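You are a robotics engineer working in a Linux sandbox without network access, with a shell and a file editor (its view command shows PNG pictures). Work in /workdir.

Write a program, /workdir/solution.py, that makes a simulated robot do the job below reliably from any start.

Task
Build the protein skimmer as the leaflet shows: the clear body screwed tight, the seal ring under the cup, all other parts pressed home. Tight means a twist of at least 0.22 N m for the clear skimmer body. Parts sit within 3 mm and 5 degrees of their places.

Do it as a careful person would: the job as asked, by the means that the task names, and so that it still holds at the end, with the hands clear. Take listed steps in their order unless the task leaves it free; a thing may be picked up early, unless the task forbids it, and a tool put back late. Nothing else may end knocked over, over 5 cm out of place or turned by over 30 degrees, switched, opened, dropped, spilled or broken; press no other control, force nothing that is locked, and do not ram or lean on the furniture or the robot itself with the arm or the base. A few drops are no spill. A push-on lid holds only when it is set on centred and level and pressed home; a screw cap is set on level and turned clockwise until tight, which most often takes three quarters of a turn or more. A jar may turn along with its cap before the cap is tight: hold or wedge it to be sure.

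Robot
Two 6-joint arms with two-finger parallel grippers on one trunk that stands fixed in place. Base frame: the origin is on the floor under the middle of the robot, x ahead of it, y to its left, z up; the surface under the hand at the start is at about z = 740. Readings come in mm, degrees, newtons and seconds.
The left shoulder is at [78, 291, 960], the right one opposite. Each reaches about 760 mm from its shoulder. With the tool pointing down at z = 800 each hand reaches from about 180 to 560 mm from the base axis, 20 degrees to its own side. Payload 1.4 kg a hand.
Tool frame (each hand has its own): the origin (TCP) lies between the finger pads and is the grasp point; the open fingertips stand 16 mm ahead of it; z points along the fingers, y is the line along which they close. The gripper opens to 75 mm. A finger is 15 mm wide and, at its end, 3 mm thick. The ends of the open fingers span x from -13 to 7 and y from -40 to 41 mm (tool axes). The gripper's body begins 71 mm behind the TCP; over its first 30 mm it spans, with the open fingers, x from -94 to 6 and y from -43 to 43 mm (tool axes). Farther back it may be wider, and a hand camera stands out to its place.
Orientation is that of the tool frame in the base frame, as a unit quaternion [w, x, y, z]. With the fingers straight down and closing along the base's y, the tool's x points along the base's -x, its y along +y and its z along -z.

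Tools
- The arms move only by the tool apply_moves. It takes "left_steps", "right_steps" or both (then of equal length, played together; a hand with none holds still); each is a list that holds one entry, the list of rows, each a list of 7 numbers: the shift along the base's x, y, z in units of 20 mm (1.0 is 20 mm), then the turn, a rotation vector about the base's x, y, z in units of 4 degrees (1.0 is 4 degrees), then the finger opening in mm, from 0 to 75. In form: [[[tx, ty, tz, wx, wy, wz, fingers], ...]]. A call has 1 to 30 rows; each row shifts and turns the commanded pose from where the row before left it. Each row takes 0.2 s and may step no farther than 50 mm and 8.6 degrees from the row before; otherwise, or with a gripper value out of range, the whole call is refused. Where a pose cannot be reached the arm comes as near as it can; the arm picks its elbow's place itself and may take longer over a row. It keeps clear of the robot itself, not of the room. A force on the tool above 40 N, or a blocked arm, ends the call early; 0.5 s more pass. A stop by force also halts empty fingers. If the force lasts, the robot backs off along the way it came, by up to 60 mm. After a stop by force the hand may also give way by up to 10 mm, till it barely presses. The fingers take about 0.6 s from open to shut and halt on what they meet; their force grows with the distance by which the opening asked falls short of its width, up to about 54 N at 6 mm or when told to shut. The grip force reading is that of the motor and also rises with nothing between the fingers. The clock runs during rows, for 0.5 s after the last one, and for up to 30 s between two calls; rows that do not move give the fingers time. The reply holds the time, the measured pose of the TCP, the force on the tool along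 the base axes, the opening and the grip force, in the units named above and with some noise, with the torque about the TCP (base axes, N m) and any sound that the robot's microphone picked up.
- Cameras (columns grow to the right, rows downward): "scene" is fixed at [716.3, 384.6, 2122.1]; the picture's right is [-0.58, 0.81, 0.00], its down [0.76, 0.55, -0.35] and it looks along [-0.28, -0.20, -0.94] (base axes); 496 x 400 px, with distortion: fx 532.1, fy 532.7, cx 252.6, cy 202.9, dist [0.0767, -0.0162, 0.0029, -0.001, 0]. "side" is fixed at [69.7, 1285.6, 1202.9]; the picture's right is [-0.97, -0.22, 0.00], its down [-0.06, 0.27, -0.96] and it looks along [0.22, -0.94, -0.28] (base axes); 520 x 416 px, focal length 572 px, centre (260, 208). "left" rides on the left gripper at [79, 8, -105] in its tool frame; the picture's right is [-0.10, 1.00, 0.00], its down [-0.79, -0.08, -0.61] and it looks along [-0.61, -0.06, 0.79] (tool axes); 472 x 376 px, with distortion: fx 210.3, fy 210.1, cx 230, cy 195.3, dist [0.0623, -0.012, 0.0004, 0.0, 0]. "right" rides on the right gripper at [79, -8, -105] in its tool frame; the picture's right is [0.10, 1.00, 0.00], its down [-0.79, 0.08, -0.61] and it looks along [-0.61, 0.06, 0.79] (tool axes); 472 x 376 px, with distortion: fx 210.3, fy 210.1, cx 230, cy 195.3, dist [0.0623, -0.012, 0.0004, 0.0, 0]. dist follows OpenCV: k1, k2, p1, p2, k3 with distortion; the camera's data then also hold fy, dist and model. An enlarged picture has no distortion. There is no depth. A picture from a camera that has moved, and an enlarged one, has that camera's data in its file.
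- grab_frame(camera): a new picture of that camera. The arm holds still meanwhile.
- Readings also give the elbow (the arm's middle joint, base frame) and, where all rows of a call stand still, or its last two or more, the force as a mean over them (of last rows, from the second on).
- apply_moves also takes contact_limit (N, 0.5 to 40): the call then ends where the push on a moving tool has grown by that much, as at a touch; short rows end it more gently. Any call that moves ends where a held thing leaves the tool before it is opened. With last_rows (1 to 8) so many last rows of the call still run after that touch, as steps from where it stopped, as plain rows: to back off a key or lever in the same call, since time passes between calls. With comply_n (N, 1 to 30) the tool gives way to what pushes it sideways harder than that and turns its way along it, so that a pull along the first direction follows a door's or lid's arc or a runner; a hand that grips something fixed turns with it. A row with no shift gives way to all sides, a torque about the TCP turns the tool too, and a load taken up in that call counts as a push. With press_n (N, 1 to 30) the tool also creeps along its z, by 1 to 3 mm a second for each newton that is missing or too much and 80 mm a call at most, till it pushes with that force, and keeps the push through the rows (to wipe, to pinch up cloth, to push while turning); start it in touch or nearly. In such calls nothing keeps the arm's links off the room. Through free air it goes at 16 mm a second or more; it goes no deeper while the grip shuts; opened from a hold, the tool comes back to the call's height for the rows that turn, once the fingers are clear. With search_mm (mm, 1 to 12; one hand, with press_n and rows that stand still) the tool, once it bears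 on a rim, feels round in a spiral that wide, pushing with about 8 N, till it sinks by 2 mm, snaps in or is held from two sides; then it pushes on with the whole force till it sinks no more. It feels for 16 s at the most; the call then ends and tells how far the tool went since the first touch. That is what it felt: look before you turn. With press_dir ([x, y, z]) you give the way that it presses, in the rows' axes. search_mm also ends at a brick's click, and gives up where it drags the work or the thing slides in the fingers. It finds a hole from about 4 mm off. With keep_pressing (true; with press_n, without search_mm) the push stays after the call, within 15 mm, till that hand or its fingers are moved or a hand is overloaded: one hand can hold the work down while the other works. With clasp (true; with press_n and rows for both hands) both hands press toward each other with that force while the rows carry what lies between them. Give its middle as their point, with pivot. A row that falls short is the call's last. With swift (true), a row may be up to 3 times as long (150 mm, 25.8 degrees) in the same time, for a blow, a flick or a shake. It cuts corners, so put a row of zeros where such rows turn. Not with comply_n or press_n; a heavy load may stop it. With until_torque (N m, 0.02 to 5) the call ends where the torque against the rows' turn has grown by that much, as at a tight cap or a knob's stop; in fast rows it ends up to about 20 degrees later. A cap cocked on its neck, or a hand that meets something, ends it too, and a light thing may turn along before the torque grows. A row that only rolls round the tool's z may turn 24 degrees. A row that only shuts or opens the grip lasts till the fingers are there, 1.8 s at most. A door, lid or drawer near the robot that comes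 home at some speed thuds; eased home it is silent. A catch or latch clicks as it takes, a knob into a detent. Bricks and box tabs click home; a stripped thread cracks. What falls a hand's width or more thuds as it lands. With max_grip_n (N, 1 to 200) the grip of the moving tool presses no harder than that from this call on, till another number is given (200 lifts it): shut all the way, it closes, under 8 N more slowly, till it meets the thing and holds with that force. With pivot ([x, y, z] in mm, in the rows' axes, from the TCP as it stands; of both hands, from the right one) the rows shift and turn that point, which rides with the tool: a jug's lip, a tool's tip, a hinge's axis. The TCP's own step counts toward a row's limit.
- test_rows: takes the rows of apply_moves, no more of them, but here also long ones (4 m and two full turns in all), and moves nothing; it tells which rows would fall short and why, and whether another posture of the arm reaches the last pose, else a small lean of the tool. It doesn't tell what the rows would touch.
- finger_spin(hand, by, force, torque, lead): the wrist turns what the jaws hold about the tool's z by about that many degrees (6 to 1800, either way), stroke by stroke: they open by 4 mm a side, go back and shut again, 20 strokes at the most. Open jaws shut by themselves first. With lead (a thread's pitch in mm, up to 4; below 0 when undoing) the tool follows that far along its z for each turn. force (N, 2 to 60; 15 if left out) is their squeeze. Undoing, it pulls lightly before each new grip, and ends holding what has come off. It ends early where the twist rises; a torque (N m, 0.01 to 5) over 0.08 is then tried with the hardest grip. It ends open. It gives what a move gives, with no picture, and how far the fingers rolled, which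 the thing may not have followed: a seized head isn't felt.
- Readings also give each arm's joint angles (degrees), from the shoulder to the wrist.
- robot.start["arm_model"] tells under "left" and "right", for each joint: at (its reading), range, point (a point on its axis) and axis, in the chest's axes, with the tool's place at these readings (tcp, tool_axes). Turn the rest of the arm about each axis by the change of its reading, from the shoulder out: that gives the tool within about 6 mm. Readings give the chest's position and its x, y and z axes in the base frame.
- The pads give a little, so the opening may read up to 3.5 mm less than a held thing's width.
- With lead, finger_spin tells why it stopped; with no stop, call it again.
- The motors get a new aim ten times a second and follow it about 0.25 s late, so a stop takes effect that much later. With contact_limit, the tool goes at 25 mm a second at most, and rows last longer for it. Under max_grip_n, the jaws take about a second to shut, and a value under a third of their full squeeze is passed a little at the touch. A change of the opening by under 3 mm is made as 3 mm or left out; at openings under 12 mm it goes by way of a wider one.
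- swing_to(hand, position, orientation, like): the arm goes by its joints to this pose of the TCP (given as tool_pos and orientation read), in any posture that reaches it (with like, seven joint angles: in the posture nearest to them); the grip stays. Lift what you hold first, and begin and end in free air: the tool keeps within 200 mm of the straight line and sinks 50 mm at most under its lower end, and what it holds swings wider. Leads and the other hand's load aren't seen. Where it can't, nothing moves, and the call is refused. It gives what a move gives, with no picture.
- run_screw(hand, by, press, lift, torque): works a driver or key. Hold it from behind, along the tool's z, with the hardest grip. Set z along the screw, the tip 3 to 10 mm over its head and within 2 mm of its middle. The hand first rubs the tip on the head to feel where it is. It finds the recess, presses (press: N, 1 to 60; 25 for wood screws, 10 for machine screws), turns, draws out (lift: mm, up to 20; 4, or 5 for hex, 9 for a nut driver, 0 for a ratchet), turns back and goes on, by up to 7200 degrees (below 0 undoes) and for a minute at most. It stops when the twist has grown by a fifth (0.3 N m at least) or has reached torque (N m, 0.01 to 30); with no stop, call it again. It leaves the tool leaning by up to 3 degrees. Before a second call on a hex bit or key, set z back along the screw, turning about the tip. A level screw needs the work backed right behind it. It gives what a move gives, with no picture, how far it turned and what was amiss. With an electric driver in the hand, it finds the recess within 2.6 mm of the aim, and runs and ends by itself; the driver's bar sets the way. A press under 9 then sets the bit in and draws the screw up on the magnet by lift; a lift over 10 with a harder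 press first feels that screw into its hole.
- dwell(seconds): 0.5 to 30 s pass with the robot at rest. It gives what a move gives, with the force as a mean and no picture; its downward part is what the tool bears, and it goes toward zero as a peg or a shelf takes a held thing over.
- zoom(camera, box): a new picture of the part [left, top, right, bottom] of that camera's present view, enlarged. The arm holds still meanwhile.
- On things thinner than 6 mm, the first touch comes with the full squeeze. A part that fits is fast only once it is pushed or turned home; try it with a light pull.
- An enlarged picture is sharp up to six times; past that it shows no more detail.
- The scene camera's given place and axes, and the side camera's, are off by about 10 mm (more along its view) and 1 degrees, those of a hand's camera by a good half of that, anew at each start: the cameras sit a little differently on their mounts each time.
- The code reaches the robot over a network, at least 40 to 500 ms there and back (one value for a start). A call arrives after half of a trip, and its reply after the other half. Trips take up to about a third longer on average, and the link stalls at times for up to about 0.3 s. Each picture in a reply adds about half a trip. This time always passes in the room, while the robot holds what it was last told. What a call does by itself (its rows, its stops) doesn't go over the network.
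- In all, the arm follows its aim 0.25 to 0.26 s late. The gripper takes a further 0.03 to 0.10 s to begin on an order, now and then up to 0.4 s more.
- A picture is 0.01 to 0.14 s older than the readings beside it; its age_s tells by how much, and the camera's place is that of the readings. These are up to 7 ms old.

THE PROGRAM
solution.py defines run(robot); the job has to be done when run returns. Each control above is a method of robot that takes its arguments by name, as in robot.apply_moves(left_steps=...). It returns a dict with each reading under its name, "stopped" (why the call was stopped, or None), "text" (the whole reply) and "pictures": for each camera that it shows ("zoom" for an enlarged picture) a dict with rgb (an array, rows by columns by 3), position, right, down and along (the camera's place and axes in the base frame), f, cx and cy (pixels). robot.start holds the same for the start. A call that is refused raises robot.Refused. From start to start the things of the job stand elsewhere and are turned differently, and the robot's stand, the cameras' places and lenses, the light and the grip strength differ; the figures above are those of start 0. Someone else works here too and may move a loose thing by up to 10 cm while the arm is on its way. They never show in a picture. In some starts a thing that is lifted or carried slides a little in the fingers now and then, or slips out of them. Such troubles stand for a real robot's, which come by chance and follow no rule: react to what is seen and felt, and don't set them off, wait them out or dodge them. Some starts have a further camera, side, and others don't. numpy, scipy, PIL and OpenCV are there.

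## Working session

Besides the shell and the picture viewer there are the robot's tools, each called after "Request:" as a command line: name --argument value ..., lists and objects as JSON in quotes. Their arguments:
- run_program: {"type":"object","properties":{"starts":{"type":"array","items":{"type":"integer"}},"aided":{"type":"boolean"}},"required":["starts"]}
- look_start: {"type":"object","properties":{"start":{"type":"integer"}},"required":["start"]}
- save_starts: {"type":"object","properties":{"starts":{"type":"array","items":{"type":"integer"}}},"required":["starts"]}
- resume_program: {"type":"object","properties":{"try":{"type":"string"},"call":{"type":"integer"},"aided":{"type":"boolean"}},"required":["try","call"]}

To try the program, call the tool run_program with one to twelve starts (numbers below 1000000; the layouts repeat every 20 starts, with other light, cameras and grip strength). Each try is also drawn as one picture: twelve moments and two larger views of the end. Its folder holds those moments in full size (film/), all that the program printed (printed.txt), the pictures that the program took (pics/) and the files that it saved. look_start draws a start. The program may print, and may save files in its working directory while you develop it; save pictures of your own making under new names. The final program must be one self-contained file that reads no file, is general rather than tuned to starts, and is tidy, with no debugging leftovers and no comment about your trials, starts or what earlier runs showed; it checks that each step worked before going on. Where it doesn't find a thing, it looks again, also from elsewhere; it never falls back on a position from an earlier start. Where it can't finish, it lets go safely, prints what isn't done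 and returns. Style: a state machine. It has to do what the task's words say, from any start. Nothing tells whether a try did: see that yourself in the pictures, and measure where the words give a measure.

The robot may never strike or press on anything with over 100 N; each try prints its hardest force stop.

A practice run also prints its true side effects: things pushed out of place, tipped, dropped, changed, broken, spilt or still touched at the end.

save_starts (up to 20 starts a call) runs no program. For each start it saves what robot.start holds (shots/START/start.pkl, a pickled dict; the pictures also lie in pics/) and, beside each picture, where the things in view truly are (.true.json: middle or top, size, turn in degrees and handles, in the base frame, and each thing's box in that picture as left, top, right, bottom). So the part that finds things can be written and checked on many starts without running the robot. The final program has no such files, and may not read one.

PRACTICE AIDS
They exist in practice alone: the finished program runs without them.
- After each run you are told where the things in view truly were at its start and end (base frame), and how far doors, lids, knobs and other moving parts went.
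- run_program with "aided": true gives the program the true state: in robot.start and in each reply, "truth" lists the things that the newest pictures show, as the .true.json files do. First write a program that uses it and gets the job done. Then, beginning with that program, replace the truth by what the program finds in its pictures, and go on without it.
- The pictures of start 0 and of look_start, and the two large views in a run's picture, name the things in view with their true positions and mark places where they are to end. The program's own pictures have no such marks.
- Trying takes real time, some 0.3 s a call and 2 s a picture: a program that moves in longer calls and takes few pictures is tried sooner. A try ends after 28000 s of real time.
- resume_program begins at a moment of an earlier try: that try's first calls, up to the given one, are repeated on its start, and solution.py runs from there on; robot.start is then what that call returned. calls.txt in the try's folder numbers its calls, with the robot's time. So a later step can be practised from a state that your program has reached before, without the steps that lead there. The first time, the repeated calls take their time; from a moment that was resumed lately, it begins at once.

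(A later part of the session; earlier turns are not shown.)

```bash
cd /workdir && cat src/d_vision.py src/e_search.py
```

```text
# ------------------------------------------------------------------ pictures and edge fitting

# Colours as multiples of the table's red, green and blue.
COLOURS = np.array([(1, 1, 1), (1, 1, 1), (2.35, 1.7, 1.25), (2.1, 0.36, 0.26), (0.45, 0.33, 0.25),
                    (0.85, 0.68, 0.56), (2.2, 1.3, 0.65), (0.35, 0.62, 1.05), (1.2, 1.12, 1.03),
                    (1.28, 1.17, 1.1), (0.5, 0.37, 0.28)])
LIGHTNESS = unit(vec(1, 0.6, 0.3))


def shaded(colour, up):
    """The look of faces whose normals point upward by so much."""
    depth = np.where(colour == MILKY, 0.1, 0.32)
    return COLOURS[colour] * (1 - depth * (1 - np.maximum(up, -0.4)))[:, None]


def table_colour(rgb):
    """The usual colour of the bluish pixels."""
    pixels = cv2.blur(rgb, (5, 5))[::4, ::4].reshape(-1, 3).astype(float) + 1
    blueness = pixels[:, 2] / pixels[:, 0]
    usable = (pixels[:, 2] > 35) & (pixels[:, 2] < 1.7 * pixels[:, 1])
    chosen = usable & (blueness > 0.85 * np.percentile(blueness[usable], 90)) if usable.any() else ~usable
    return np.median(pixels[chosen], 0)


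class View:
    """A picture as from a pinhole camera at pose T, in multiples of the table's colour."""

    def __init__(self, picture, table=None):
        rgb = np.ascontiguousarray(picture["rgb"])
        self.f, self.centre = picture["f"], vec(picture["cx"], picture["cy"])
        if picture.get("dist") is not None:
            K = np.array([[self.f, 0, self.centre[0]], [0, self.f, self.centre[1]], [0, 0, 1]])
            lens = K.copy()
            lens[1, 1] = picture.get("fy", self.f)
            maps = cv2.initUndistortRectifyMap(lens, np.asarray(picture["dist"], float), None, K,
                                               rgb.shape[1::-1], cv2.CV_32FC1)
            rgb = cv2.remap(rgb, *maps, cv2.INTER_LINEAR, borderMode=cv2.BORDER_REPLICATE)
        u, _, v = np.linalg.svd(np.column_stack([picture["right"], picture["down"], picture["along"]]))
        self.T = pose(picture["position"], u @ v)
        self.rgb = rgb
        self.size = vec(*rgb.shape[1::-1])
        self.table = table_colour(rgb) if table is None else table
        self.image = (rgb / self.table).astype(np.float32)
        self.blurred = {}

    @property
    def origin(self):
        return self.T[:3, 3]

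    def project(self, points):
        p = at(inv(self.T), points)
        return self.centre + self.f * p[..., :2] / np.maximum(p[..., 2:], 1.0)

    def rays(self, pixels):
        p = (np.asarray(pixels, float) - self.centre) / self.f
        return unit(np.concatenate([p, np.ones_like(p[..., :1])], -1)) @ self.T[:3, :3].T

    def on_level(self, pixels, z):
        rays = self.rays(pixels)
        return self.origin + rays * (z - self.origin[2]) / np.minimum(rays[..., 2:], -1e-3)

    def shows(self, pixels, margin=2):
        return ((pixels >= margin) & (pixels <= self.size - 1 - margin)).all(-1)

    def sample(self, pixels, blur):
        if blur not in self.blurred:
            self.blurred[blur] = cv2.GaussianBlur(self.image, (0, 0), blur)
        return cv2.remap(self.blurred[blur], pixels.astype(np.float32), None, cv2.INTER_LINEAR,
                         borderMode=cv2.BORDER_REPLICATE)


class Outline:
    """The edges of one thing that a view should show, and the change of colour across each."""

    def __init__(self, view, thing, world, spacing=5.0, side=1.5):
        self.view, self.thing = view, thing
        eye = view.origin
        spacing *= norm(thing.origin - eye) / view.f
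        parts = [(at(T, p), t @ T[:3, :3].T, np.full(len(p), solid.colour))
                 for solid in thing.shape if solid.fitted for T in [thing.T @ solid.place]
                 for p, t in solid.edges(at(inv(T), eye), spacing)]
        points, tangents, colours = (np.concatenate(c) for c in zip(*parts))
        pixels = view.project(points)
        along = view.project(points + tangents * 0.1) - pixels
        distance = np.linalg.norm(points - eye, axis=1)
        keep = view.shows(pixels) & (np.linalg.norm(along, axis=1) * distance > 0.025 * view.f)
        keep[keep] = cast(world, eye, view.rays(pixels[keep]))[0] > distance[keep] - 0.6
        points, pixels, colours = points[keep], pixels[keep], colours[keep]
        normals = unit(along[keep])[:, ::-1] * vec(-1, 1)
        (_, c0, up0), (_, c1, up1) = (cast(world, eye, view.rays(pixels + s * normals)) for s in (-side, side))
        a, b = shaded(c0, up0), shaded(c1, up1)
        spread = 0.06 * (a[:, :, None] * a[:, None] + b[:, :, None] * b[:, None]) + 0.03 * np.eye(3)
        probe = unit(np.linalg.solve(spread, (b - a)[:, :, None])[:, :, 0])
        faint = np.isin(c0, (MILKY, BLUE_TOP, UNKNOWN)) & np.isin(c1, (MILKY, BLUE_TOP, UNKNOWN))
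        probe[faint] = np.sign(b - a)[faint, :1] * LIGHTNESS
        contrast = (probe * (b - a)).sum(1)
        clear = colours == CLEAR
        unsigned = clear | (c0 == UNKNOWN) | (c1 == UNKNOWN)
        probe[clear], contrast[clear] = LIGHTNESS, 0.2
        own = np.where(clear, c0 == c1, (c0 == colours) | (c1 == colours))
        keep = own & (contrast > 0.11) & (((c0 != FINGER) & (c1 != FINGER)) | (colours == FINGER))
        self.local = at(inv(thing.T), points[keep])
        self.normals, self.probe, self.contrast = normals[keep], probe[keep], contrast[keep]
        self.unsigned = unsigned[keep]
        self.trust = np.where(clear | (c0 == c1), 0.5, np.where(unsigned, 0.7, 1.0))[keep]

    def __len__(self):
        return len(self.local)

    def points(self):
        return at(self.thing.T, self.local)

    def pixels(self):
        return self.view.project(self.points())

    def steps(self, pixels, blur):
        """How much of the expected step in colour shows at these pixels (one row for each edge point)."""
        across = self.normals[:, None] * blur
        step = self.view.sample(pixels + across, blur) - self.view.sample(pixels - across, blur)
        step = (step * self.probe[:, None]).sum(2) / (0.55 * self.contrast[:, None])
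        return np.where(self.unsigned[:, None], np.abs(step), step)

    def scores(self, shifts, blur):
        """How well the outline suits the picture when moved by each of these shifts (0 to 1)."""
        if len(self) < 8:
            return np.zeros(len(shifts))
        steps = np.clip(self.steps(self.pixels()[:, None] + shifts, blur), -0.2, 0.8) / 0.8
        return self.trust @ steps / self.trust.sum()

    def search(self, reach):
        """Finds up to three edges in the picture across from each edge point."""
        pixels = self.pixels()
        offsets = np.arange(-reach - 1, reach + 1.5)
        line = pixels[:, None] + offsets[:, None] * self.normals[:, None]
        along = self.normals[:, None, ::-1] * vec(1.5, -1.5)
        steps = sum(self.steps(line + k * along, 0.9) for k in (-1, 0, 1)) / 3
        before, middle, after = steps[:, :-2], steps[:, 1:-1], steps[:, 2:]
        peaks = np.where((middle > before) & (middle >= after) & (middle > 0.15), middle, 0)
        where = offsets[1:-1] + 0.5 * (before - after) / np.minimum(before - 2 * middle + after, -1e-6)
        best = np.argsort(-peaks * np.exp(-0.5 * (offsets[1:-1] / reach) ** 2), 1)[:, :3]
        self.strength = np.minimum(np.take_along_axis(peaks, best, 1), 1.0)
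        self.found = np.take_along_axis(where, best, 1) + (pixels * self.normals).sum(1)[:, None]

    def misfit(self, slack):
        """Each point's distance from its likeliest edge, and the weight that this deserves."""
        misses = self.found - (self.pixels() * self.normals).sum(1)[:, None]
        weights = self.strength / (1 + (misses / slack) ** 2) ** 2
        best = weights.argmax(1)[:, None]
        return np.take_along_axis(misses, best, 1)[:, 0], np.take_along_axis(weights, best, 1)[:, 0] * self.trust

    def slopes(self, pivot):
        """Change of each point's place along its normal, in pixels, for a twist of the thing about a pivot."""
        points = self.points()
        p = at(inv(self.view.T), points)
        depth = np.c_[self.normals, -(self.normals * p[:, :2]).sum(1) / p[:, 2]]
        shift = (depth * self.view.f / p[:, 2:]) @ self.view.T[:3, :3].T
        return np.c_[shift, cross(points - pivot, shift)]

    def support(self):
        """The share of the outline that has an edge right on it."""
        if len(self) < 8:
            return 0.0
        misses = self.found - (self.pixels() * self.normals).sum(1)[:, None]
        return float(self.trust @ ((np.abs(misses) < 1.3) & (self.strength > 0.2)).any(1) / self.trust.sum())


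def spreads(shift, turn, axes=np.eye(3)):
    """The six twists, as columns, that stand for one standard deviation along and about some axes."""
    return np.kron(np.eye(2), axes) * np.r_[np.broadcast_to(shift, 3), np.broadcast_to(turn, 3)]


class Fit:
    """Moves a thing till its outline lies on a picture's edges; `basis` holds the twists that come cheap."""

    def __init__(self, view, thing, others, basis, pivot, start=np.zeros(6), reaches=(8, 4, 3)):
        ghost = Thing(thing.shape, twisted(thing.T, basis @ start, pivot))
        used, H = start.copy(), np.eye(6)
        for reach in reaches:
            outline = Outline(view, ghost, [ghost] + others)
            if len(outline) < 8:
                break
            outline.search(reach)
            for slack in np.geomspace(reach * 0.7, max(0.9, reach * 0.2), 5):
                misses, weights = outline.misfit(slack)
                J = outline.slopes(pivot + basis[:3] @ used) @ basis
                weights = weights / (1.5 * max(1.0, slack / 2)) ** 2
                H = np.eye(6) + J.T @ (J * weights[:, None])
                used += np.linalg.solve(H, J.T @ (misses * weights) - used)
                ghost.T = twisted(thing.T, basis @ used, pivot)
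        self.T, self.twist, self.surprise = ghost.T, basis @ used, float(used @ used)
        self.covariance = basis @ np.linalg.solve(H, basis.T)
        self.support, self.count = outline.support(), len(outline)


def best_shifts(view, things, others, reach, count=1):
    """The shifts in pixels, up to `reach`, that lay the things' outlines best on the picture."""
    stride = max(2, round(reach / 14))
    grid = np.arange(-math.ceil(reach / stride), math.ceil(reach / stride) + 1) * float(stride)
    shifts = np.stack(np.meshgrid(grid, grid), -1).reshape(-1, 2)
    outlines = [Outline(view, thing, things + others, spacing=8, side=0.75 * stride) for thing in things]
    scores = sum(o.scores(shifts, 0.7 * stride) * len(o) for o in outlines)
    scores = (scores * (1 - 0.15 * (shifts ** 2).sum(1) / reach ** 2)).reshape(len(grid), -1).astype(np.float32)
    peaks = np.where(scores >= cv2.dilate(scores, np.ones((5, 5))), scores, -1).ravel()
    order = np.argsort(-peaks)[:count]
    return shifts[order[peaks[order] >= min(0.6 * peaks.max(), peaks.max())]]
# ------------------------------------------------------------------ searching a picture for things

KEY_COLOUR = {"base": BLACK, "holder": WOOD, "leaflet": WHITE, "plate": RED, "body": WHITE, "ring": BLACK,
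              "cup": RED, "lid": RED, "pipe": GREY, "knob": RED, "tube": BLUE, "muffler": WHITE}


def stitched(whole, tiles):
    """One large picture from a camera's whole picture and enlarged parts of it."""
    view = View(whole)
    scale = float(np.median([tile["f"] for tile in tiles])) / view.f
    centre = (view.centre + 0.5) * scale - 0.5
    coarse = cv2.resize(view.rgb, None, fx=scale, fy=scale, interpolation=cv2.INTER_CUBIC).astype(np.float32)
    fine = coarse.copy()
    for tile in tiles:
        s = view.f * scale / tile["f"]
        M = np.c_[s * np.eye(2), centre - s * vec(tile["cx"], tile["cy"])]
        patch = cv2.warpAffine(tile["rgb"].astype(np.float32), M, coarse.shape[1::-1], borderValue=(-1e6,) * 3)
        inside = patch[..., 0] >= 0
        fine[inside] = patch[inside] * coarse[inside].mean(0) / patch[inside].mean(0)
    return {**whole, "rgb": fine.clip(0, 255).astype(np.uint8), "f": view.f * scale, "dist": None,
            "cx": centre[0], "cy": centre[1]}


def ramp(x, low, high):
    return np.clip((x - low) / (high - low), 0, 1)


def likeness(image):
    """For each colour, how much each pixel looks like it (0 to 1)."""
    r, light, b = np.moveaxis(np.log(image + 0.02), -1, 0)
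    u, v = r - light, b - light
    warm, red = (u - v) / 2, ramp(np.minimum(u, u + v), 0.07, 0.17)
    blue = ramp(v, 0.1, 0.18) * ramp(-light, 0.1, 0.25)
    maps = np.zeros((FINGER + 1,) + light.shape, np.float32)
    maps[BLUE_TOP] = ramp(-np.abs(warm), -0.12, -0.07) * ramp(light, -0.6, -0.4) * ramp(-light, -0.45, -0.3)
    maps[WHITE] = ramp(warm, 0.07, 0.13) * ramp(-warm, -0.5, -0.33) * ramp(light, -0.25, 0.1)
    maps[WOOD] = ramp(warm, 0.22, 0.3) * ramp(light, -0.5, -0.1)
    maps[BLACK] = ramp(-light, 0.25, 0.45) * ramp(warm, 0.04, 0.1)
    maps[GREY] = ramp(-light, 0.3, 0.5) * ramp(-warm, -0.25, -0.15) * (1 - blue)
    maps *= 1 - red
    maps[RED], maps[BLUE] = red, blue
    return maps


class Search:
    """Finds things on the table in a view by their colours, and makes sure by their edges."""

    def __init__(self, view):
        self.view = view
        image = cv2.GaussianBlur(view.image, (0, 0), 0.7)
        bare = likeness(image)[BLUE_TOP][..., None] + 1e-3
        wide = (int(view.f / 14) | 1,) * 2
        usual = cv2.blur(cv2.blur((image - 1) * bare, wide), wide)
        usual = 1 + usual / (cv2.blur(cv2.blur(bare, wide), wide)[..., None] + 0.02)
        self.maps = likeness(image / usual)
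        bare = cv2.morphologyEx((self.maps[BLUE_TOP] > 0.6).astype(np.uint8), cv2.MORPH_OPEN, np.ones((7, 7)))
        contours = cv2.findContours(bare, cv2.RETR_EXTERNAL, cv2.CHAIN_APPROX_SIMPLE)[0]
        self.top = cv2.convexHull(max(contours, key=cv2.contourArea))[:, 0] if contours else np.zeros((3, 2), np.int32)

    def near_edge(self):
        """The x at which the table begins."""
        grid = np.stack(np.meshgrid(np.arange(100.0, 500, 4), np.arange(-400.0, 400, 10), [TABLE]), -1)[:, :, 0]
        bare = cv2.remap(self.maps[BLUE_TOP], self.view.project(grid).astype(np.float32), None, cv2.INTER_LINEAR)
        return grid[0, np.cumsum(bare.mean(0) - 0.5).argmin(), 0] + 4

    def patch(self, thing, world, n=28):
        """Pixels on and around a thing, and the colour that each should have."""
        view = self.view
        corners = view.project(at(thing.T, thing.corners()))
        low, high = corners.min(0), corners.max(0)
        pitch = max(1.0, math.sqrt(np.prod(high - low)) / n)
        grid = np.stack(np.meshgrid(*(np.arange(a - 3 * pitch, b + 3 * pitch, pitch) for a, b in zip(low, high))), -1)
        rays = view.rays(grid.reshape(-1, 2))
        far, colour, _ = cast([thing], view.origin, rays, (CLEAR, MILKY))
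        own = (colour > BLUE_TOP).reshape(grid.shape[:2]).astype(np.uint8)
        keep = cv2.dilate(own, np.ones((5, 5))).ravel() > 0
        if world:
            distance, other, _ = cast(world, view.origin, rays)
            keep &= (other <= BLUE_TOP) | (distance > far)
        return grid.reshape(-1, 2)[keep], np.maximum(colour[keep], BLUE_TOP)

    def match(self, pixels, colour, shifts):
        """How well the colours of a patch suit the picture when it is moved by each of these shifts."""
        where = np.rint(pixels + shifts[:, None]).astype(int)
        shown = self.view.shows(where, 0)
        where[~shown] = 0
        values = np.where(shown, self.maps[colour, where[..., 1], where[..., 0]], 0.5)
        kinds = [colour == c for c in np.unique(colour)]
        weights = np.sqrt([kind.sum() for kind in kinds])
        return np.exp(sum(w * np.log(values[:, kind].mean(1) + 0.05) for w, kind in zip(weights, kinds))
                      / max(weights.sum(), 1e-9))

    def seeds(self, name, world):
        """Pixels of a thing's key colour that nothing known accounts for, in groups that lie close together."""
        view = self.view
        stride = max(2, round(view.f / 1200 * (12 if name == "leaflet" else 2.5)))
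        area = cv2.dilate(cv2.fillConvexPoly(np.zeros(self.maps.shape[1:], np.uint8), self.top, 1), np.ones((15, 15)))
        pixels = np.argwhere((self.maps[KEY_COLOUR[name]] * area)[::stride, ::stride] > 0.5)[:, ::-1] * stride
        if len(pixels) and world:
            pixels = pixels[cast(world, view.origin, view.rays(pixels))[1] <= BLUE_TOP]
        cells = np.unique(pixels // (0.09 * view.f), axis=0, return_inverse=True)[1].ravel()
        return [pixels[cells == k] for k in np.unique(cells) if (cells == k).sum() > 2]

    def guesses(self, name, slant, groups, count):
        """The few poses that suit the colours best, for one way to rest."""
        view, found = self.view, []
        yaws = np.arange(-130, -49, 8) if name == "leaflet" else np.arange(0, 360, 6 if name == "body" else 15)
        for seeds in groups:
            spot = view.on_level(seeds.mean(0), TABLE + 20)[:2]
            for yaw in (0,) if name in ROUND and slant % 180 == 0 else yaws:
                thing = Thing(SHAPES[name], resting(name, slant, yaw * DEG, spot))
                pixels, colour = self.patch(thing, [], 32 if name == "body" else 18)
                keyed = pixels[colour == KEY_COLOUR[name]]
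                if len(keyed):
                    key = keyed[np.exp(-norm(keyed[:, None] - keyed) / 4).sum(1).argmax()]
                    scores = self.match(pixels, colour, seeds - key)
                    found.append((scores.max(), self.slid(name, thing.T, seeds[scores.argmax()] - key)))
        distinct = []
        for score, T in sorted(found, key=lambda guess: -guess[0]):
            if score > 0.25 and all(gap(T, other)[0] > 12 or gap(T, other)[1] > 14 * DEG for other in distinct):
                distinct.append(T)
                if len(distinct) == count:
                    break
        return distinct

    def slid(self, name, T, shift):
        """A pose slid along the table so far that the thing's picture moves by so many pixels."""
        start = at(T, middle(name))
        return shifted(T, self.view.on_level(self.view.project(start) + shift, start[2]) - start)

    def rate(self, name, T, world):
        """Settles a guess on the picture's edges; gives its score (0 to 1) and the pose."""
        thing = Thing(SHAPES[name], T)
        if name == "cup":
            reach = 24 * self.view.f / norm(thing.origin - self.view.origin)
            thing.T = self.slid(name, T, best_shifts(self.view, [thing], world, reach)[0])
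        turn = 0 if name in ROUND and abs(T[2, 2]) > 0.99 else 10 * DEG
        fit = Fit(self.view, thing, world, spreads((10, 10, 1.5), (0.5 * DEG, 0.5 * DEG, turn)),
                  at(thing.T, middle(name)), reaches=(20, 10, 4) if name == "leaflet" else (8, 4, 3))
        thing.T = fit.T
        score = fit.support * float(self.match(*self.patch(thing, world), np.zeros((1, 2)))[0])
        if name in ("plate", "lid") and (self.holes(thing.T) > 0.03) != (name == "plate"):
            score *= 0.5
        return score, thing.T

    def holes(self, T):
        """How clearly a disc shows the bubble plate's ring of sixteen holes."""
        angles = np.arange(96) * math.pi / 48
        red = self.view.sample(self.view.project(at(T, heading(angles) * 22.5 + EZ * 4))[None], 0.7)[0, :, 0]
        return abs(np.fft.rfft(red)[16]) / red.sum()

    def find(self, name, world):
        """Scores and poses of a thing, best first. The usual way to rest has the benefit of the doubt."""
        groups, found = self.seeds(name, world), []
        for slant in RESTS[name]:
            usual = slant == RESTS[name][0]
            for T in self.guesses(name, slant, groups, 6 if usual else 3):
                score, T = self.rate(name, T, world)
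                found.append((score * (1.0 if usual else 0.75), T))
        return sorted(found, key=lambda rated: -rated[0])
```

```bash
cd /workdir && cat src/f_belief.py src/g_arm.py src/h_eyes.py
```

```text
# ------------------------------------------------------------------ what is believed about poses


class Belief:
    """A Kalman filter over small corrections to everything that is not known exactly."""

    def __init__(self):
        self.P = np.zeros((0, 0))
        self.members = []

    def enlist(self, member, count):
        self.P = np.pad(self.P, (0, count))
        self.members.append(member)
        return slice(len(self.P) - count, len(self.P))

    def learn(self, H, S, mean, covariance):
        """Takes in that H times the corrections, expected to vary by S, has this mean and covariance."""
        K = np.linalg.solve(S, H @ self.P).T
        self.P -= K @ (S - covariance) @ K.T
        self.P = (self.P + self.P.T) / 2
        for member in self.members:
            member.correct(K[member.slots] @ mean)

    def measure(self, H, values, noise):
        self.learn(H, H @ self.P @ H.T + np.diag(np.square(noise)), values, 0.0)

    def restate(self, slots, rows):
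        """Replaces some corrections by linear combinations of all."""
        A = np.eye(len(self.P))
        A[slots] = rows
        self.P = A @ self.P @ A.T


class Frame:
    """A pose that is known only roughly. It rides on its parent, if it has one."""

    def __init__(self, belief, T, parent=None):
        self.belief = belief
        self.slots = belief.enlist(self, 6)
        self.put(T, parent)

    @property
    def T(self):
        return self.parent.T @ self.local if self.parent else self.local

    def put(self, T, parent=None):
        """Sets the pose anew, as exact in the parent's frame."""
        self.parent, self.local = parent, inv(parent.T) @ T if parent else T
        self.belief.P[self.slots] = self.belief.P[:, self.slots] = 0

    def correct(self, step):
        self.local = self.local @ pose(step[:3], rot(step[3:]))

    def own_slope(self, pivot):
        T = self.T
        return moved_pivot(T[:3, 3], pivot) @ np.kron(np.eye(2), T[:3, :3])

    def slope(self, pivot):
        """The twist of this frame about a pivot for each of the filter's corrections."""
        J = self.parent.slope(pivot) if self.parent else np.zeros((6, len(self.belief.P)))
        J[:, self.slots] += self.own_slope(pivot)
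        return J

    def loosen(self, shift, turn, axes=np.eye(3), pivot=None):
        """Allows for an unseen move."""
        B = np.linalg.solve(self.own_slope(self.T[:3, 3] if pivot is None else pivot), spreads(shift, turn, axes))
        self.belief.P[self.slots, self.slots] += B @ B.T

    def hand_over(self, parent):
        """From now on it rides on another parent, or on none."""
        T = self.T
        J = self.slope(T[:3, 3]) - (parent.slope(T[:3, 3]) if parent else 0)
        self.belief.restate(self.slots, np.linalg.solve(self.own_slope(T[:3, 3]), J))
        self.parent, self.local = parent, inv(parent.T) @ T if parent else T

    def doubt(self, other, pivot):
        """The slope and the covariance of this frame's twist against another frame."""
        H = self.slope(pivot) - (other.slope(pivot) if other else 0)
        return H, H @ self.belief.P @ H.T

    def pin(self, T, pivot, shift, turn, axes=np.eye(3), other=None):
        """Takes in that this frame is at T, within these spreads along and about some axes."""
        A = np.kron(np.eye(2), axes.T)
        self.belief.measure(A @ self.doubt(other, pivot)[0], A @ twist_between(self.T, T, pivot),
                            np.diag(spreads(shift, turn)))


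class Part(Frame, Thing):
    """A thing of the job, or one that stands in the way."""

    def __init__(self, belief, name):
        Frame.__init__(self, belief, np.eye(4))
        self.name, self.shape = name, SHAPES.get(name)
        self.known = False

    @property
    def middle(self):
        return at(self.T, middle(self.name))

    @property
    def slant(self):
        return angle_between(self.axis, EZ) / DEG

    def rest_pose(self):
        """The pose in which it would come to rest on the table from where it is."""
        slant = min(RESTS[self.name], key=lambda s: abs(s - self.slant))
        model = resting(self.name, slant, azimuth(self.axis), self.middle[:2])
        T = turned(self.T, turn_onto(self.axis, model[:3, 2]), self.middle)
        return shifted(T, at(model, middle(self.name)) - self.middle)

    def stand(self, T, shift, turn):
        """It has been found resting on the table at about T."""
        self.put(T)
        self.put(self.rest_pose())
        self.known = True
        self.jostle(shift, turn)

    def jostle(self, shift, turn):
        """Allows for an unseen move along the table."""
        spins = self.name not in ROUND or abs(self.axis[2]) < 0.99
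        self.loosen((shift, shift, 0.1), (0.1 * DEG, 0.1 * DEG, turn if spins else 0.1 * DEG), pivot=self.middle)


class Linkage:
    """Where an arm truly is at given joint readings. Its errors: the joints' zeros, the place and tilt of
    its root, the sag of four joints under the hand's weight, and a rest that wanders as the arm moves."""
    ZEROS, SHIFT, TILT, SAG, WANDER = slice(0, 6), slice(6, 9), slice(9, 12), slice(12, 16), slice(16, 22)
    WANDER_SPREAD = np.r_[[2.0] * 3, [0.4 * DEG] * 3]
    HAND_MIDDLE = vec(-40, 0, -100)

    def __init__(self, belief, side, q):
        self.belief, self.side = belief, side
        self.slots = belief.enlist(self, 22)
        self.errors = np.zeros(22)
        self.errors[self.SAG] = vec(2, 2, 9, 12) * DEG
        usual = joints(side, tool_pose(SHOULDER[side] + vec(340, 0, -80), 0.0, 0.0))
        self.usual_levers = 0.0
        self.usual_levers = self.levers(usual)
        B = np.diag(np.r_[vec(1.5, 2.5, 2.5, 5, 4, 4) * DEG, [7] * 3, [DEG] * 3, vec(4, 4, 5, 6) * DEG,
                          self.WANDER_SPREAD])
        B[self.SHIFT, self.ZEROS] = -jacobian(side, usual)[:3] @ B[self.ZEROS, self.ZEROS]
        belief.P[self.slots, self.slots] = B @ B.T
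        self.q, self.T = q, self.chain(q)[0]

    def levers(self, q):
        T, points, axes = chain(self.side, q)
        arms = at(T, self.HAND_MIDDLE)[..., None, :] - points[..., 1:5, :]
        return cross(axes[..., 1:5, :], arms)[..., 2] / -1000 - self.usual_levers

    def joint_errors(self, q):
        errors = self.errors[self.ZEROS] + 0 * q
        errors[..., 1:5] += self.errors[self.SAG] * self.levers(q)
        return errors

    def root(self):
        return twisted(np.eye(4), self.errors[6:12], SHOULDER[self.side])

    def chain(self, q):
        """The tool's true pose, a point on each joint's axis, and these axes."""
        T, points, axes = chain(self.side, q + self.joint_errors(q))
        root, wander = self.root(), self.errors[self.WANDER]
        T = root @ T
        return pose(T[..., :3, 3] + wander[:3], rot(wander[3:]) @ T[..., :3, :3]), at(root, points), axes @ root[:3, :3].T

    def solve(self, T):
        """The joint readings at which the tool truly is at T."""
        wander = self.errors[self.WANDER]
        true = joints(self.side, inv(self.root()) @ pose(T[..., :3, 3] - wander[:3], rot(-wander[3:]) @ T[..., :3, :3]))
        q = true - self.errors[self.ZEROS]
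        for _ in range(2):
            q = true - self.joint_errors(q)
        return q

    def advance(self, q):
        """Takes in new joint readings."""
        before, self.q, self.T = self.T, q, self.chain(q)[0]
        distance, angle = gap(before, self.T)
        kept = math.exp(-distance / 400 - angle / (70 * DEG))
        wander = np.arange(len(self.belief.P))[self.slots][self.WANDER]
        self.belief.P[wander] *= kept
        self.belief.P[:, wander] *= kept
        self.belief.P[wander, wander] += (1 - kept ** 2) * self.WANDER_SPREAD ** 2
        self.errors[self.WANDER] *= kept
        self.T = self.chain(q)[0]

    def correct(self, step):
        self.errors += step
        self.T = self.chain(self.q)[0]

    def slope(self, pivot):
        T, points, axes = self.chain(self.q)
        by_joint = np.vstack([cross(axes, pivot - points).T, axes.T])
        J = np.zeros((6, len(self.belief.P)))
        J[:, self.slots] = np.hstack([by_joint, moved_pivot(SHOULDER[self.side], pivot),
                                      by_joint[:, 1:5] * self.levers(self.q), moved_pivot(T[:3, 3], pivot)])
        return J
# ------------------------------------------------------------------ moving an arm


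class Trouble(Exception):
    """A step did not go as it should."""


class Dropped(Trouble):
    """The held part has left the fingers."""


def reported_pose(reply, side):
    return pose(reply[side + "_tool_pos"], Rotation.from_quat(np.roll(reply[side + "_orientation"], -1)).as_matrix())


class Friction:
    """Learns how far each joint stays behind its command: a bias, and a band on either side of it."""

    def __init__(self):
        self.values = np.c_[np.zeros(6), vec(0.25, 0.7, 0.4, 0.35, 0.35, 0.3) * DEG]
        self.P = np.tile(np.diag([0.6, 0.2]) ** 2, (6, 1, 1)) * DEG ** 2

    def lag(self, sense):
        return self.values[:, 0] + sense * self.values[:, 1]

    def forget(self, change):
        """Bias and band change with the posture."""
        self.P += np.diag([0.3, 0.1]) ** 2 * DEG ** 2 * min(1.0, np.abs(change).max())

    def learn(self, sense, lag, which):
        H = np.c_[np.ones(6), sense]
        self.P[:, 0, 0] += (0.04 * DEG) ** 2
        PH = np.einsum("jab,jb->ja", self.P, H)
        K = PH / ((PH * H).sum(1) + (0.04 * DEG) ** 2)[:, None] * which[:, None]
        self.values += K * (lag - self.lag(sense))[:, None]
        self.values[:, 1] = np.maximum(self.values[:, 1], 0.0)
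        self.P -= K[:, :, None] * PH[:, None]


class Arm:
    """One arm. It is steered joint by joint, so that friction and softness can be allowed for."""
    STIFFNESS = vec(80, 80, 80, 16, 10, 10) * 1000  # N mm for a radian

    def __init__(self, robot, belief, side):
        self.robot, self.side = robot, side
        self.sign = 1 if side == "left" else -1
        self.command = reported_pose(robot.start, side)
        self.command_known = False
        self.linkage = Linkage(belief, side, joints(side, self.command))
        self.fingers = Part(belief, "fingers")
        self.fingers.put(self.T, self.linkage)
        self.friction, self.sense = Friction(), np.zeros(6)
        self.opening, self.held = 75.0, None
        self.read(robot.start)

    @property
    def T(self):
        return self.linkage.T

    @property
    def q(self):
        return self.linkage.q

    def read(self, reply):
        q = joints(self.side, reported_pose(reply, self.side))
        self.friction.forget(q - self.q)
        self.linkage.advance(q)
        self.width = reply[self.side + "_width"]
        self.force = np.array(reply.get(self.side + "_mean force", reply[self.side + "_ft_force"]))
        self.torque = np.array(reply[self.side + "_ft_torque"])
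        self.fingers.shape = finger_shape(self.width)

    def balls(self, q, opening=None, laden=True):
        """Spheres that fill the arm, and what it holds, at some joint readings: centres and radii."""
        T, points, axes = self.linkage.chain(q)
        hand = hand_balls(round(self.width if opening is None else opening))
        if self.held and laden:
            load = skin(self.held.name)
            hand = np.vstack([hand, np.c_[at(self.held.local, load[:, :3]), load[:, 3]]])
        shoulder, elbow, knuckle, wrist = (points[..., k, :] for k in (1, 2, 3, 4))
        motor = wrist + 0.2 * (knuckle - wrist)
        links = [(shoulder + s * (elbow - shoulder), 50) for s in (0.4, 0.7, 1.0)]
        links += [(elbow + s * (knuckle - elbow), 58 - 18 * s) for s in (0.2, 0.4, 0.6, 0.8, 1.0)]
        links += [(wrist, 38), (motor + 50 * axes[..., 4, :], 35), (motor + 78 * axes[..., 4, :], 35)]
        centres = np.concatenate([at(T, hand[:, :3]), np.stack([centre for centre, _ in links], -2)], -2)
        return centres, np.r_[hand[:, 3], [radius for _, radius in links]]

    def bulk(self, q=None):
        """The arm as a thing in the way."""
        return Thing([Balls(*self.balls(self.q if q is None else q))], np.eye(4))

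    def send(self, commands, stride=45.0, **options):
        """Plays commanded joint angles as rows, each at most `stride` long. Tells whether all of them ran."""
        poses, last = [], joints(self.side, self.command)
        for q in commands:
            for n in itertools.count(1):
                steps = forward(self.side, np.linspace(last, q, n + 1))
                distance, angle = gap(steps[:-1], steps[1:])
                if distance.max() < stride and angle.max() < min(8.0, 2 + stride / 5) * DEG:
                    break
            poses += list(steps[1:])
            last = q
        for first in range(0, len(poses), 30):
            rows = []
            for T in poses[first:first + 30]:
                twist = twist_between(self.command, T, self.command[:3, 3])
                rows.append([*(twist[:3] / 20).tolist(), *(twist[3:] / (4 * DEG)).tolist(), self.opening])
                self.command = T
            if not self.follow_up(self.robot.apply_moves(**{self.side + "_steps": [rows]}, **options), options):
                return False
        return True

    def follow_up(self, reply, options):
        """Takes in the reply to a move, and raises Trouble where it ended in a way that was not asked for."""
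        self.read(reply)
        if reply["stopped"]:
            self.command, self.command_known = forward(self.side, self.q + self.friction.lag(0)), False
        if self.held and self.width < self.held_width - 0.4 * min(self.held_width, 12):
            raise Dropped(f"the {self.held.name} has slipped out")
        if reply["stopped"] and "contact_limit" not in options and "until_torque" not in options:
            raise Trouble(f"the {self.side} arm was stopped: {reply['stopped']}")
        return not reply["stopped"]

    def pin_command(self):
        """In free air: makes the commanded pose known again, by commanding it outright."""
        if not self.command_known:
            quaternion = np.roll(Rotation.from_matrix(self.command[:3, :3]).as_quat(), 1)
            self.follow_up(self.robot.swing_to(
                hand=self.side, position=self.command[:3, 3].tolist(), orientation=quaternion.tolist()), {})
            self.command_known = True

    def travel(self, route):
        """Goes through free air by way of some joint readings, with a short halt at each."""
        self.send([q + self.friction.lag(0) for q in route for _ in range(2)][:-1], 32.0 if self.held else 45.0)
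        self.sense = np.zeros(6)
        self.pin_command()

    def grip(self, opening, **options):
        self.opening = float(opening)
        self.send([joints(self.side, self.command)] * 2, **options)

    def yield_to(self, q, force, point):
        """How far the commands must lie beyond the joints for the tool to press on a point with a force."""
        _, points, axes = self.linkage.chain(q)
        return cross(axes, point - points) @ force / self.STIFFNESS

    def trace(self, poses, force=np.zeros(3), point=np.zeros(3), stride=45.0, **options):
        """Takes the tool through true poses, one a row, pressing on a point with a force."""
        commands, last = [], self.q
        for q in self.linkage.solve(np.array(poses)):
            moves = np.abs(q - last) > 0.12 * DEG
            self.sense, last = np.where(moves, np.sign(q - last), self.sense), np.where(moves, q, last)
            commands.append(q + self.friction.lag(self.sense) + self.yield_to(q, force, point))
        return self.send(commands, stride, **options)

    def glide(self, goal, step=8.0, **options):
        """Takes the tool straight to a true pose."""
        distance, angle = gap(self.T, goal)
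        n = max(1, math.ceil(distance / step), math.ceil(angle / (step / 3 * DEG)))
        return self.trace([blend(self.T, goal, k / n) for k in range(1, n + 1)], **options)

    def miss(self, goal, point):
        """How far the tool is off a pose: the shift at a point, with 0.5 mm added for each degree."""
        twist = twist_between(self.T, goal, point)
        return norm(twist[:3]) + 0.5 * norm(twist[3:]) / DEG

    def settle(self, goal, onward, point, tolerance, tries=5):
        """Brings the tool to a pose exactly, with each joint at the edge of its friction, ready to go onward."""
        q = self.linkage.solve(goal)
        run_up = q - self.linkage.solve(shifted(goal, -4 * onward))
        self.sense = np.where(run_up < 0, -1.0, 1.0)
        run_up = self.sense * np.maximum(np.abs(run_up), 0.3 * DEG)
        for _ in range(tries):
            lag = self.friction.lag(self.sense)
            back = q - run_up + self.friction.lag(-self.sense)
            self.send([back, back, q - run_up / 2 + lag, q + lag])
            self.friction.learn(self.sense, q + lag - self.q, np.ones(6))
            if self.miss(goal, point) < tolerance:
                break
# ------------------------------------------------------------------ looking

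SEEN, MISSING, HIDDEN = "seen", "missing", "hidden"


class Camera(Frame):
    def __init__(self, robot, belief, name, arm=None):
        self.robot, self.name, self.arm = robot, name, arm
        self.whole = View(robot.start["pictures"][name])
        self.bend = (robot.start["pictures"][name].get("dist", [0.0]))[0]
        T = arm.T @ inv(reported_pose(robot.start, name)) @ self.whole.T if arm else self.whole.T
        super().__init__(belief, T, arm and arm.linkage)
        self.loosen((4, 4, 8) if arm else (10, 10, 18), (0.6 if arm else 1.0) * DEG, T[:3, :3])

    def lens(self, T=None):
        """The whole view, for reckoning, from where the camera is or would be."""
        self.whole.T = self.T if T is None else T
        return self.whole

    def picture(self, pixels=None):
        """The whole picture, or the enlarged part of it that holds some pixels."""
        if pixels is None:
            return self.robot.grab_frame(camera=self.name)["pictures"][self.name]
        whole = self.whole
        out = (pixels - whole.centre) / whole.f
        pixels = whole.centre + whole.f * out * (1 + self.bend * np.minimum((out ** 2).sum(1, keepdims=True), 2))
        low, high = pixels.min(0).clip(0, whole.size), pixels.max(0).clip(0, whole.size)
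        size = whole.size * np.clip(((high - low) / whole.size).max(), 1 / 6, 1)
        corner = ((low + high - size) / 2).clip(0, whole.size - size)
        return self.robot.zoom(camera=self.name, box=np.r_[corner, corner + size].round().astype(int).tolist())[
            "pictures"]["zoom"]

    def view(self, points=None, margin=0.0):
        """A new view: the whole one, or one of some points with a margin in mm around them."""
        if points is None:
            view = View(self.picture(), self.whole.table)
        else:
            around = self.T[:3, :2] @ np.array([(1, 1, -1, -1), (1, -1, 1, -1)]) * margin
            view = View(self.picture(self.lens().project(points[:, None] + around.T).reshape(-1, 2)), self.whole.table)
        view.T = self.T
        return view


class Eyes:
    """Fits the things that are expected to the pictures, and hands the results to the filter."""

    def __init__(self, robot, belief, parts, arms):
        self.belief, self.parts, self.arms = belief, parts, arms
        self.cameras = {name: Camera(robot, belief, name, arms.get(name)) for name in robot.start["pictures"]}

    def scenery(self, eye, without=()):
        """All that may hide something from an eye."""
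        things = [part for part in self.parts.values() if part.known] + [TRUNK]
        for arm in self.arms.values():
            centres, radii = arm.balls(arm.q, laden=False)
            outer = (radii > 12.6) & (norm(centres - eye) > radii + 45)
            things += [arm.fingers, Thing([Balls(centres[outer], radii[outer])], np.eye(4))]
        return [thing for thing in things if thing not in without]

    def sight(self, view, camera, part, group=None):
        """Looks for a part where it should be in a view; or for a group of parts that shares its error."""
        view.T = camera.T
        others = self.scenery(view.origin, group or [part])
        thing = Thing(part.shape, part.T) if group is None else merged(group)
        outline = Outline(view, thing, [thing] + others)
        if len(outline) < 14:
            return HIDDEN
        pivot = outline.points().mean(0)
        H, S = part.doubt(camera, pivot)
        pixel = norm(pivot - view.origin) / view.f
        across = 0.12 + 0.25 * pixel + (3.0 if group else 0.0)
        along = across + 0.004 * norm(pivot - view.origin)
        noise = spreads((across, across, along), 0.3 * DEG, turn_onto(EZ, unit(pivot - view.origin)))
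        S = S + noise @ noise.T
        basis = np.linalg.cholesky(S)

        slide = (view.project(pivot + 0.01 * basis[:3].T) - view.project(pivot)).T / 0.01
        unslide = np.linalg.pinv(slide)
        far = min(3.5 * np.linalg.norm(slide, 2), 150.0)
        warp = np.percentile(norm(outline.slopes(pivot) @ basis @ (np.eye(6) - unslide @ slide)), 75)
        reach = int(np.clip(2 * warp + (far / 12 if far > 8 else far), 4, 20))
        shifts = best_shifts(view, [thing], others, far, 3) if far > 8 else np.zeros((1, 2))
        best = None
        for shift in shifts:
            fit = Fit(view, thing, others, basis, pivot, unslide @ shift, (reach, max(3, reach // 2), 3))
            if best is None or fit.support - fit.surprise / 200 > best.support - best.surprise / 200:
                best = fit
            if best.support > 0.7 and best.surprise < 20:
                break
        self.last = best
        if best.support < (0.35 if part.name in ("cup", "body", "leaflet") else 0.45) or best.surprise > 40:
            return MISSING if len(outline) > 30 else HIDDEN
        self.belief.learn(H, S, best.twist, best.covariance)
        return SEEN

    def look(self, name, parts, points=None, margin=15.0):
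        """Takes a picture of some points, or else of some parts, and looks for the parts in it in turn."""
        camera = self.cameras[name]
        if points is None:
            points = np.vstack([at(part.T, part.corners()) for part in parts])
        view = camera.view(points, margin)
        return {part.name: self.sight(view, camera, part) for part in parts}

    def glance(self, name, lost=False):
        """Looks for everything in a whole picture; first for all of it together if the camera's pose is `lost`."""
        camera = self.cameras[name]
        view = camera.view()
        parts = [part for part in self.parts.values() if part.known and part.name != "leaflet"]
        if lost and self.sight(view, camera, self.parts["base"], [p for p in parts if not p.parent]) != SEEN:
            return {}
        parts.sort(key=lambda part: norm(part.middle - view.origin) / np.ptp(part.corners(), axis=0).max())
        return {part.name: self.sight(view, camera, part) for part in parts}

    def overview(self, name):
        """A view of the whole work area by a fixed camera, stitched from enlarged pictures."""
        camera = self.cameras[name]
        lens = camera.lens()
        area = np.stack(np.meshgrid(np.arange(150.0, 900, 40), np.arange(-740.0, 750, 40), [TABLE]), -1).reshape(-1, 3)
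        pixels = lens.project(area)
        pixels = pixels[lens.shows(pixels)]
        across = math.ceil(norm(lens.origin - vec(450, 0, TABLE)) / lens.f / 1.2)
        size = lens.size / across
        tiles = [camera.picture(np.array([cell * size - 4, (cell + 1) * size + 4]))
                 for cell in np.unique(pixels // size, axis=0)]
        view = View(stitched(camera.picture(), tiles))
        view.T = camera.T
        return view


def merged(things):
    """Several things as one."""
    shape = []
    for thing in things:
        for solid in map(copy.copy, thing.shape):
            solid.place = thing.T @ solid.place
            shape.append(solid)
    return Thing(shape, np.eye(4))
```

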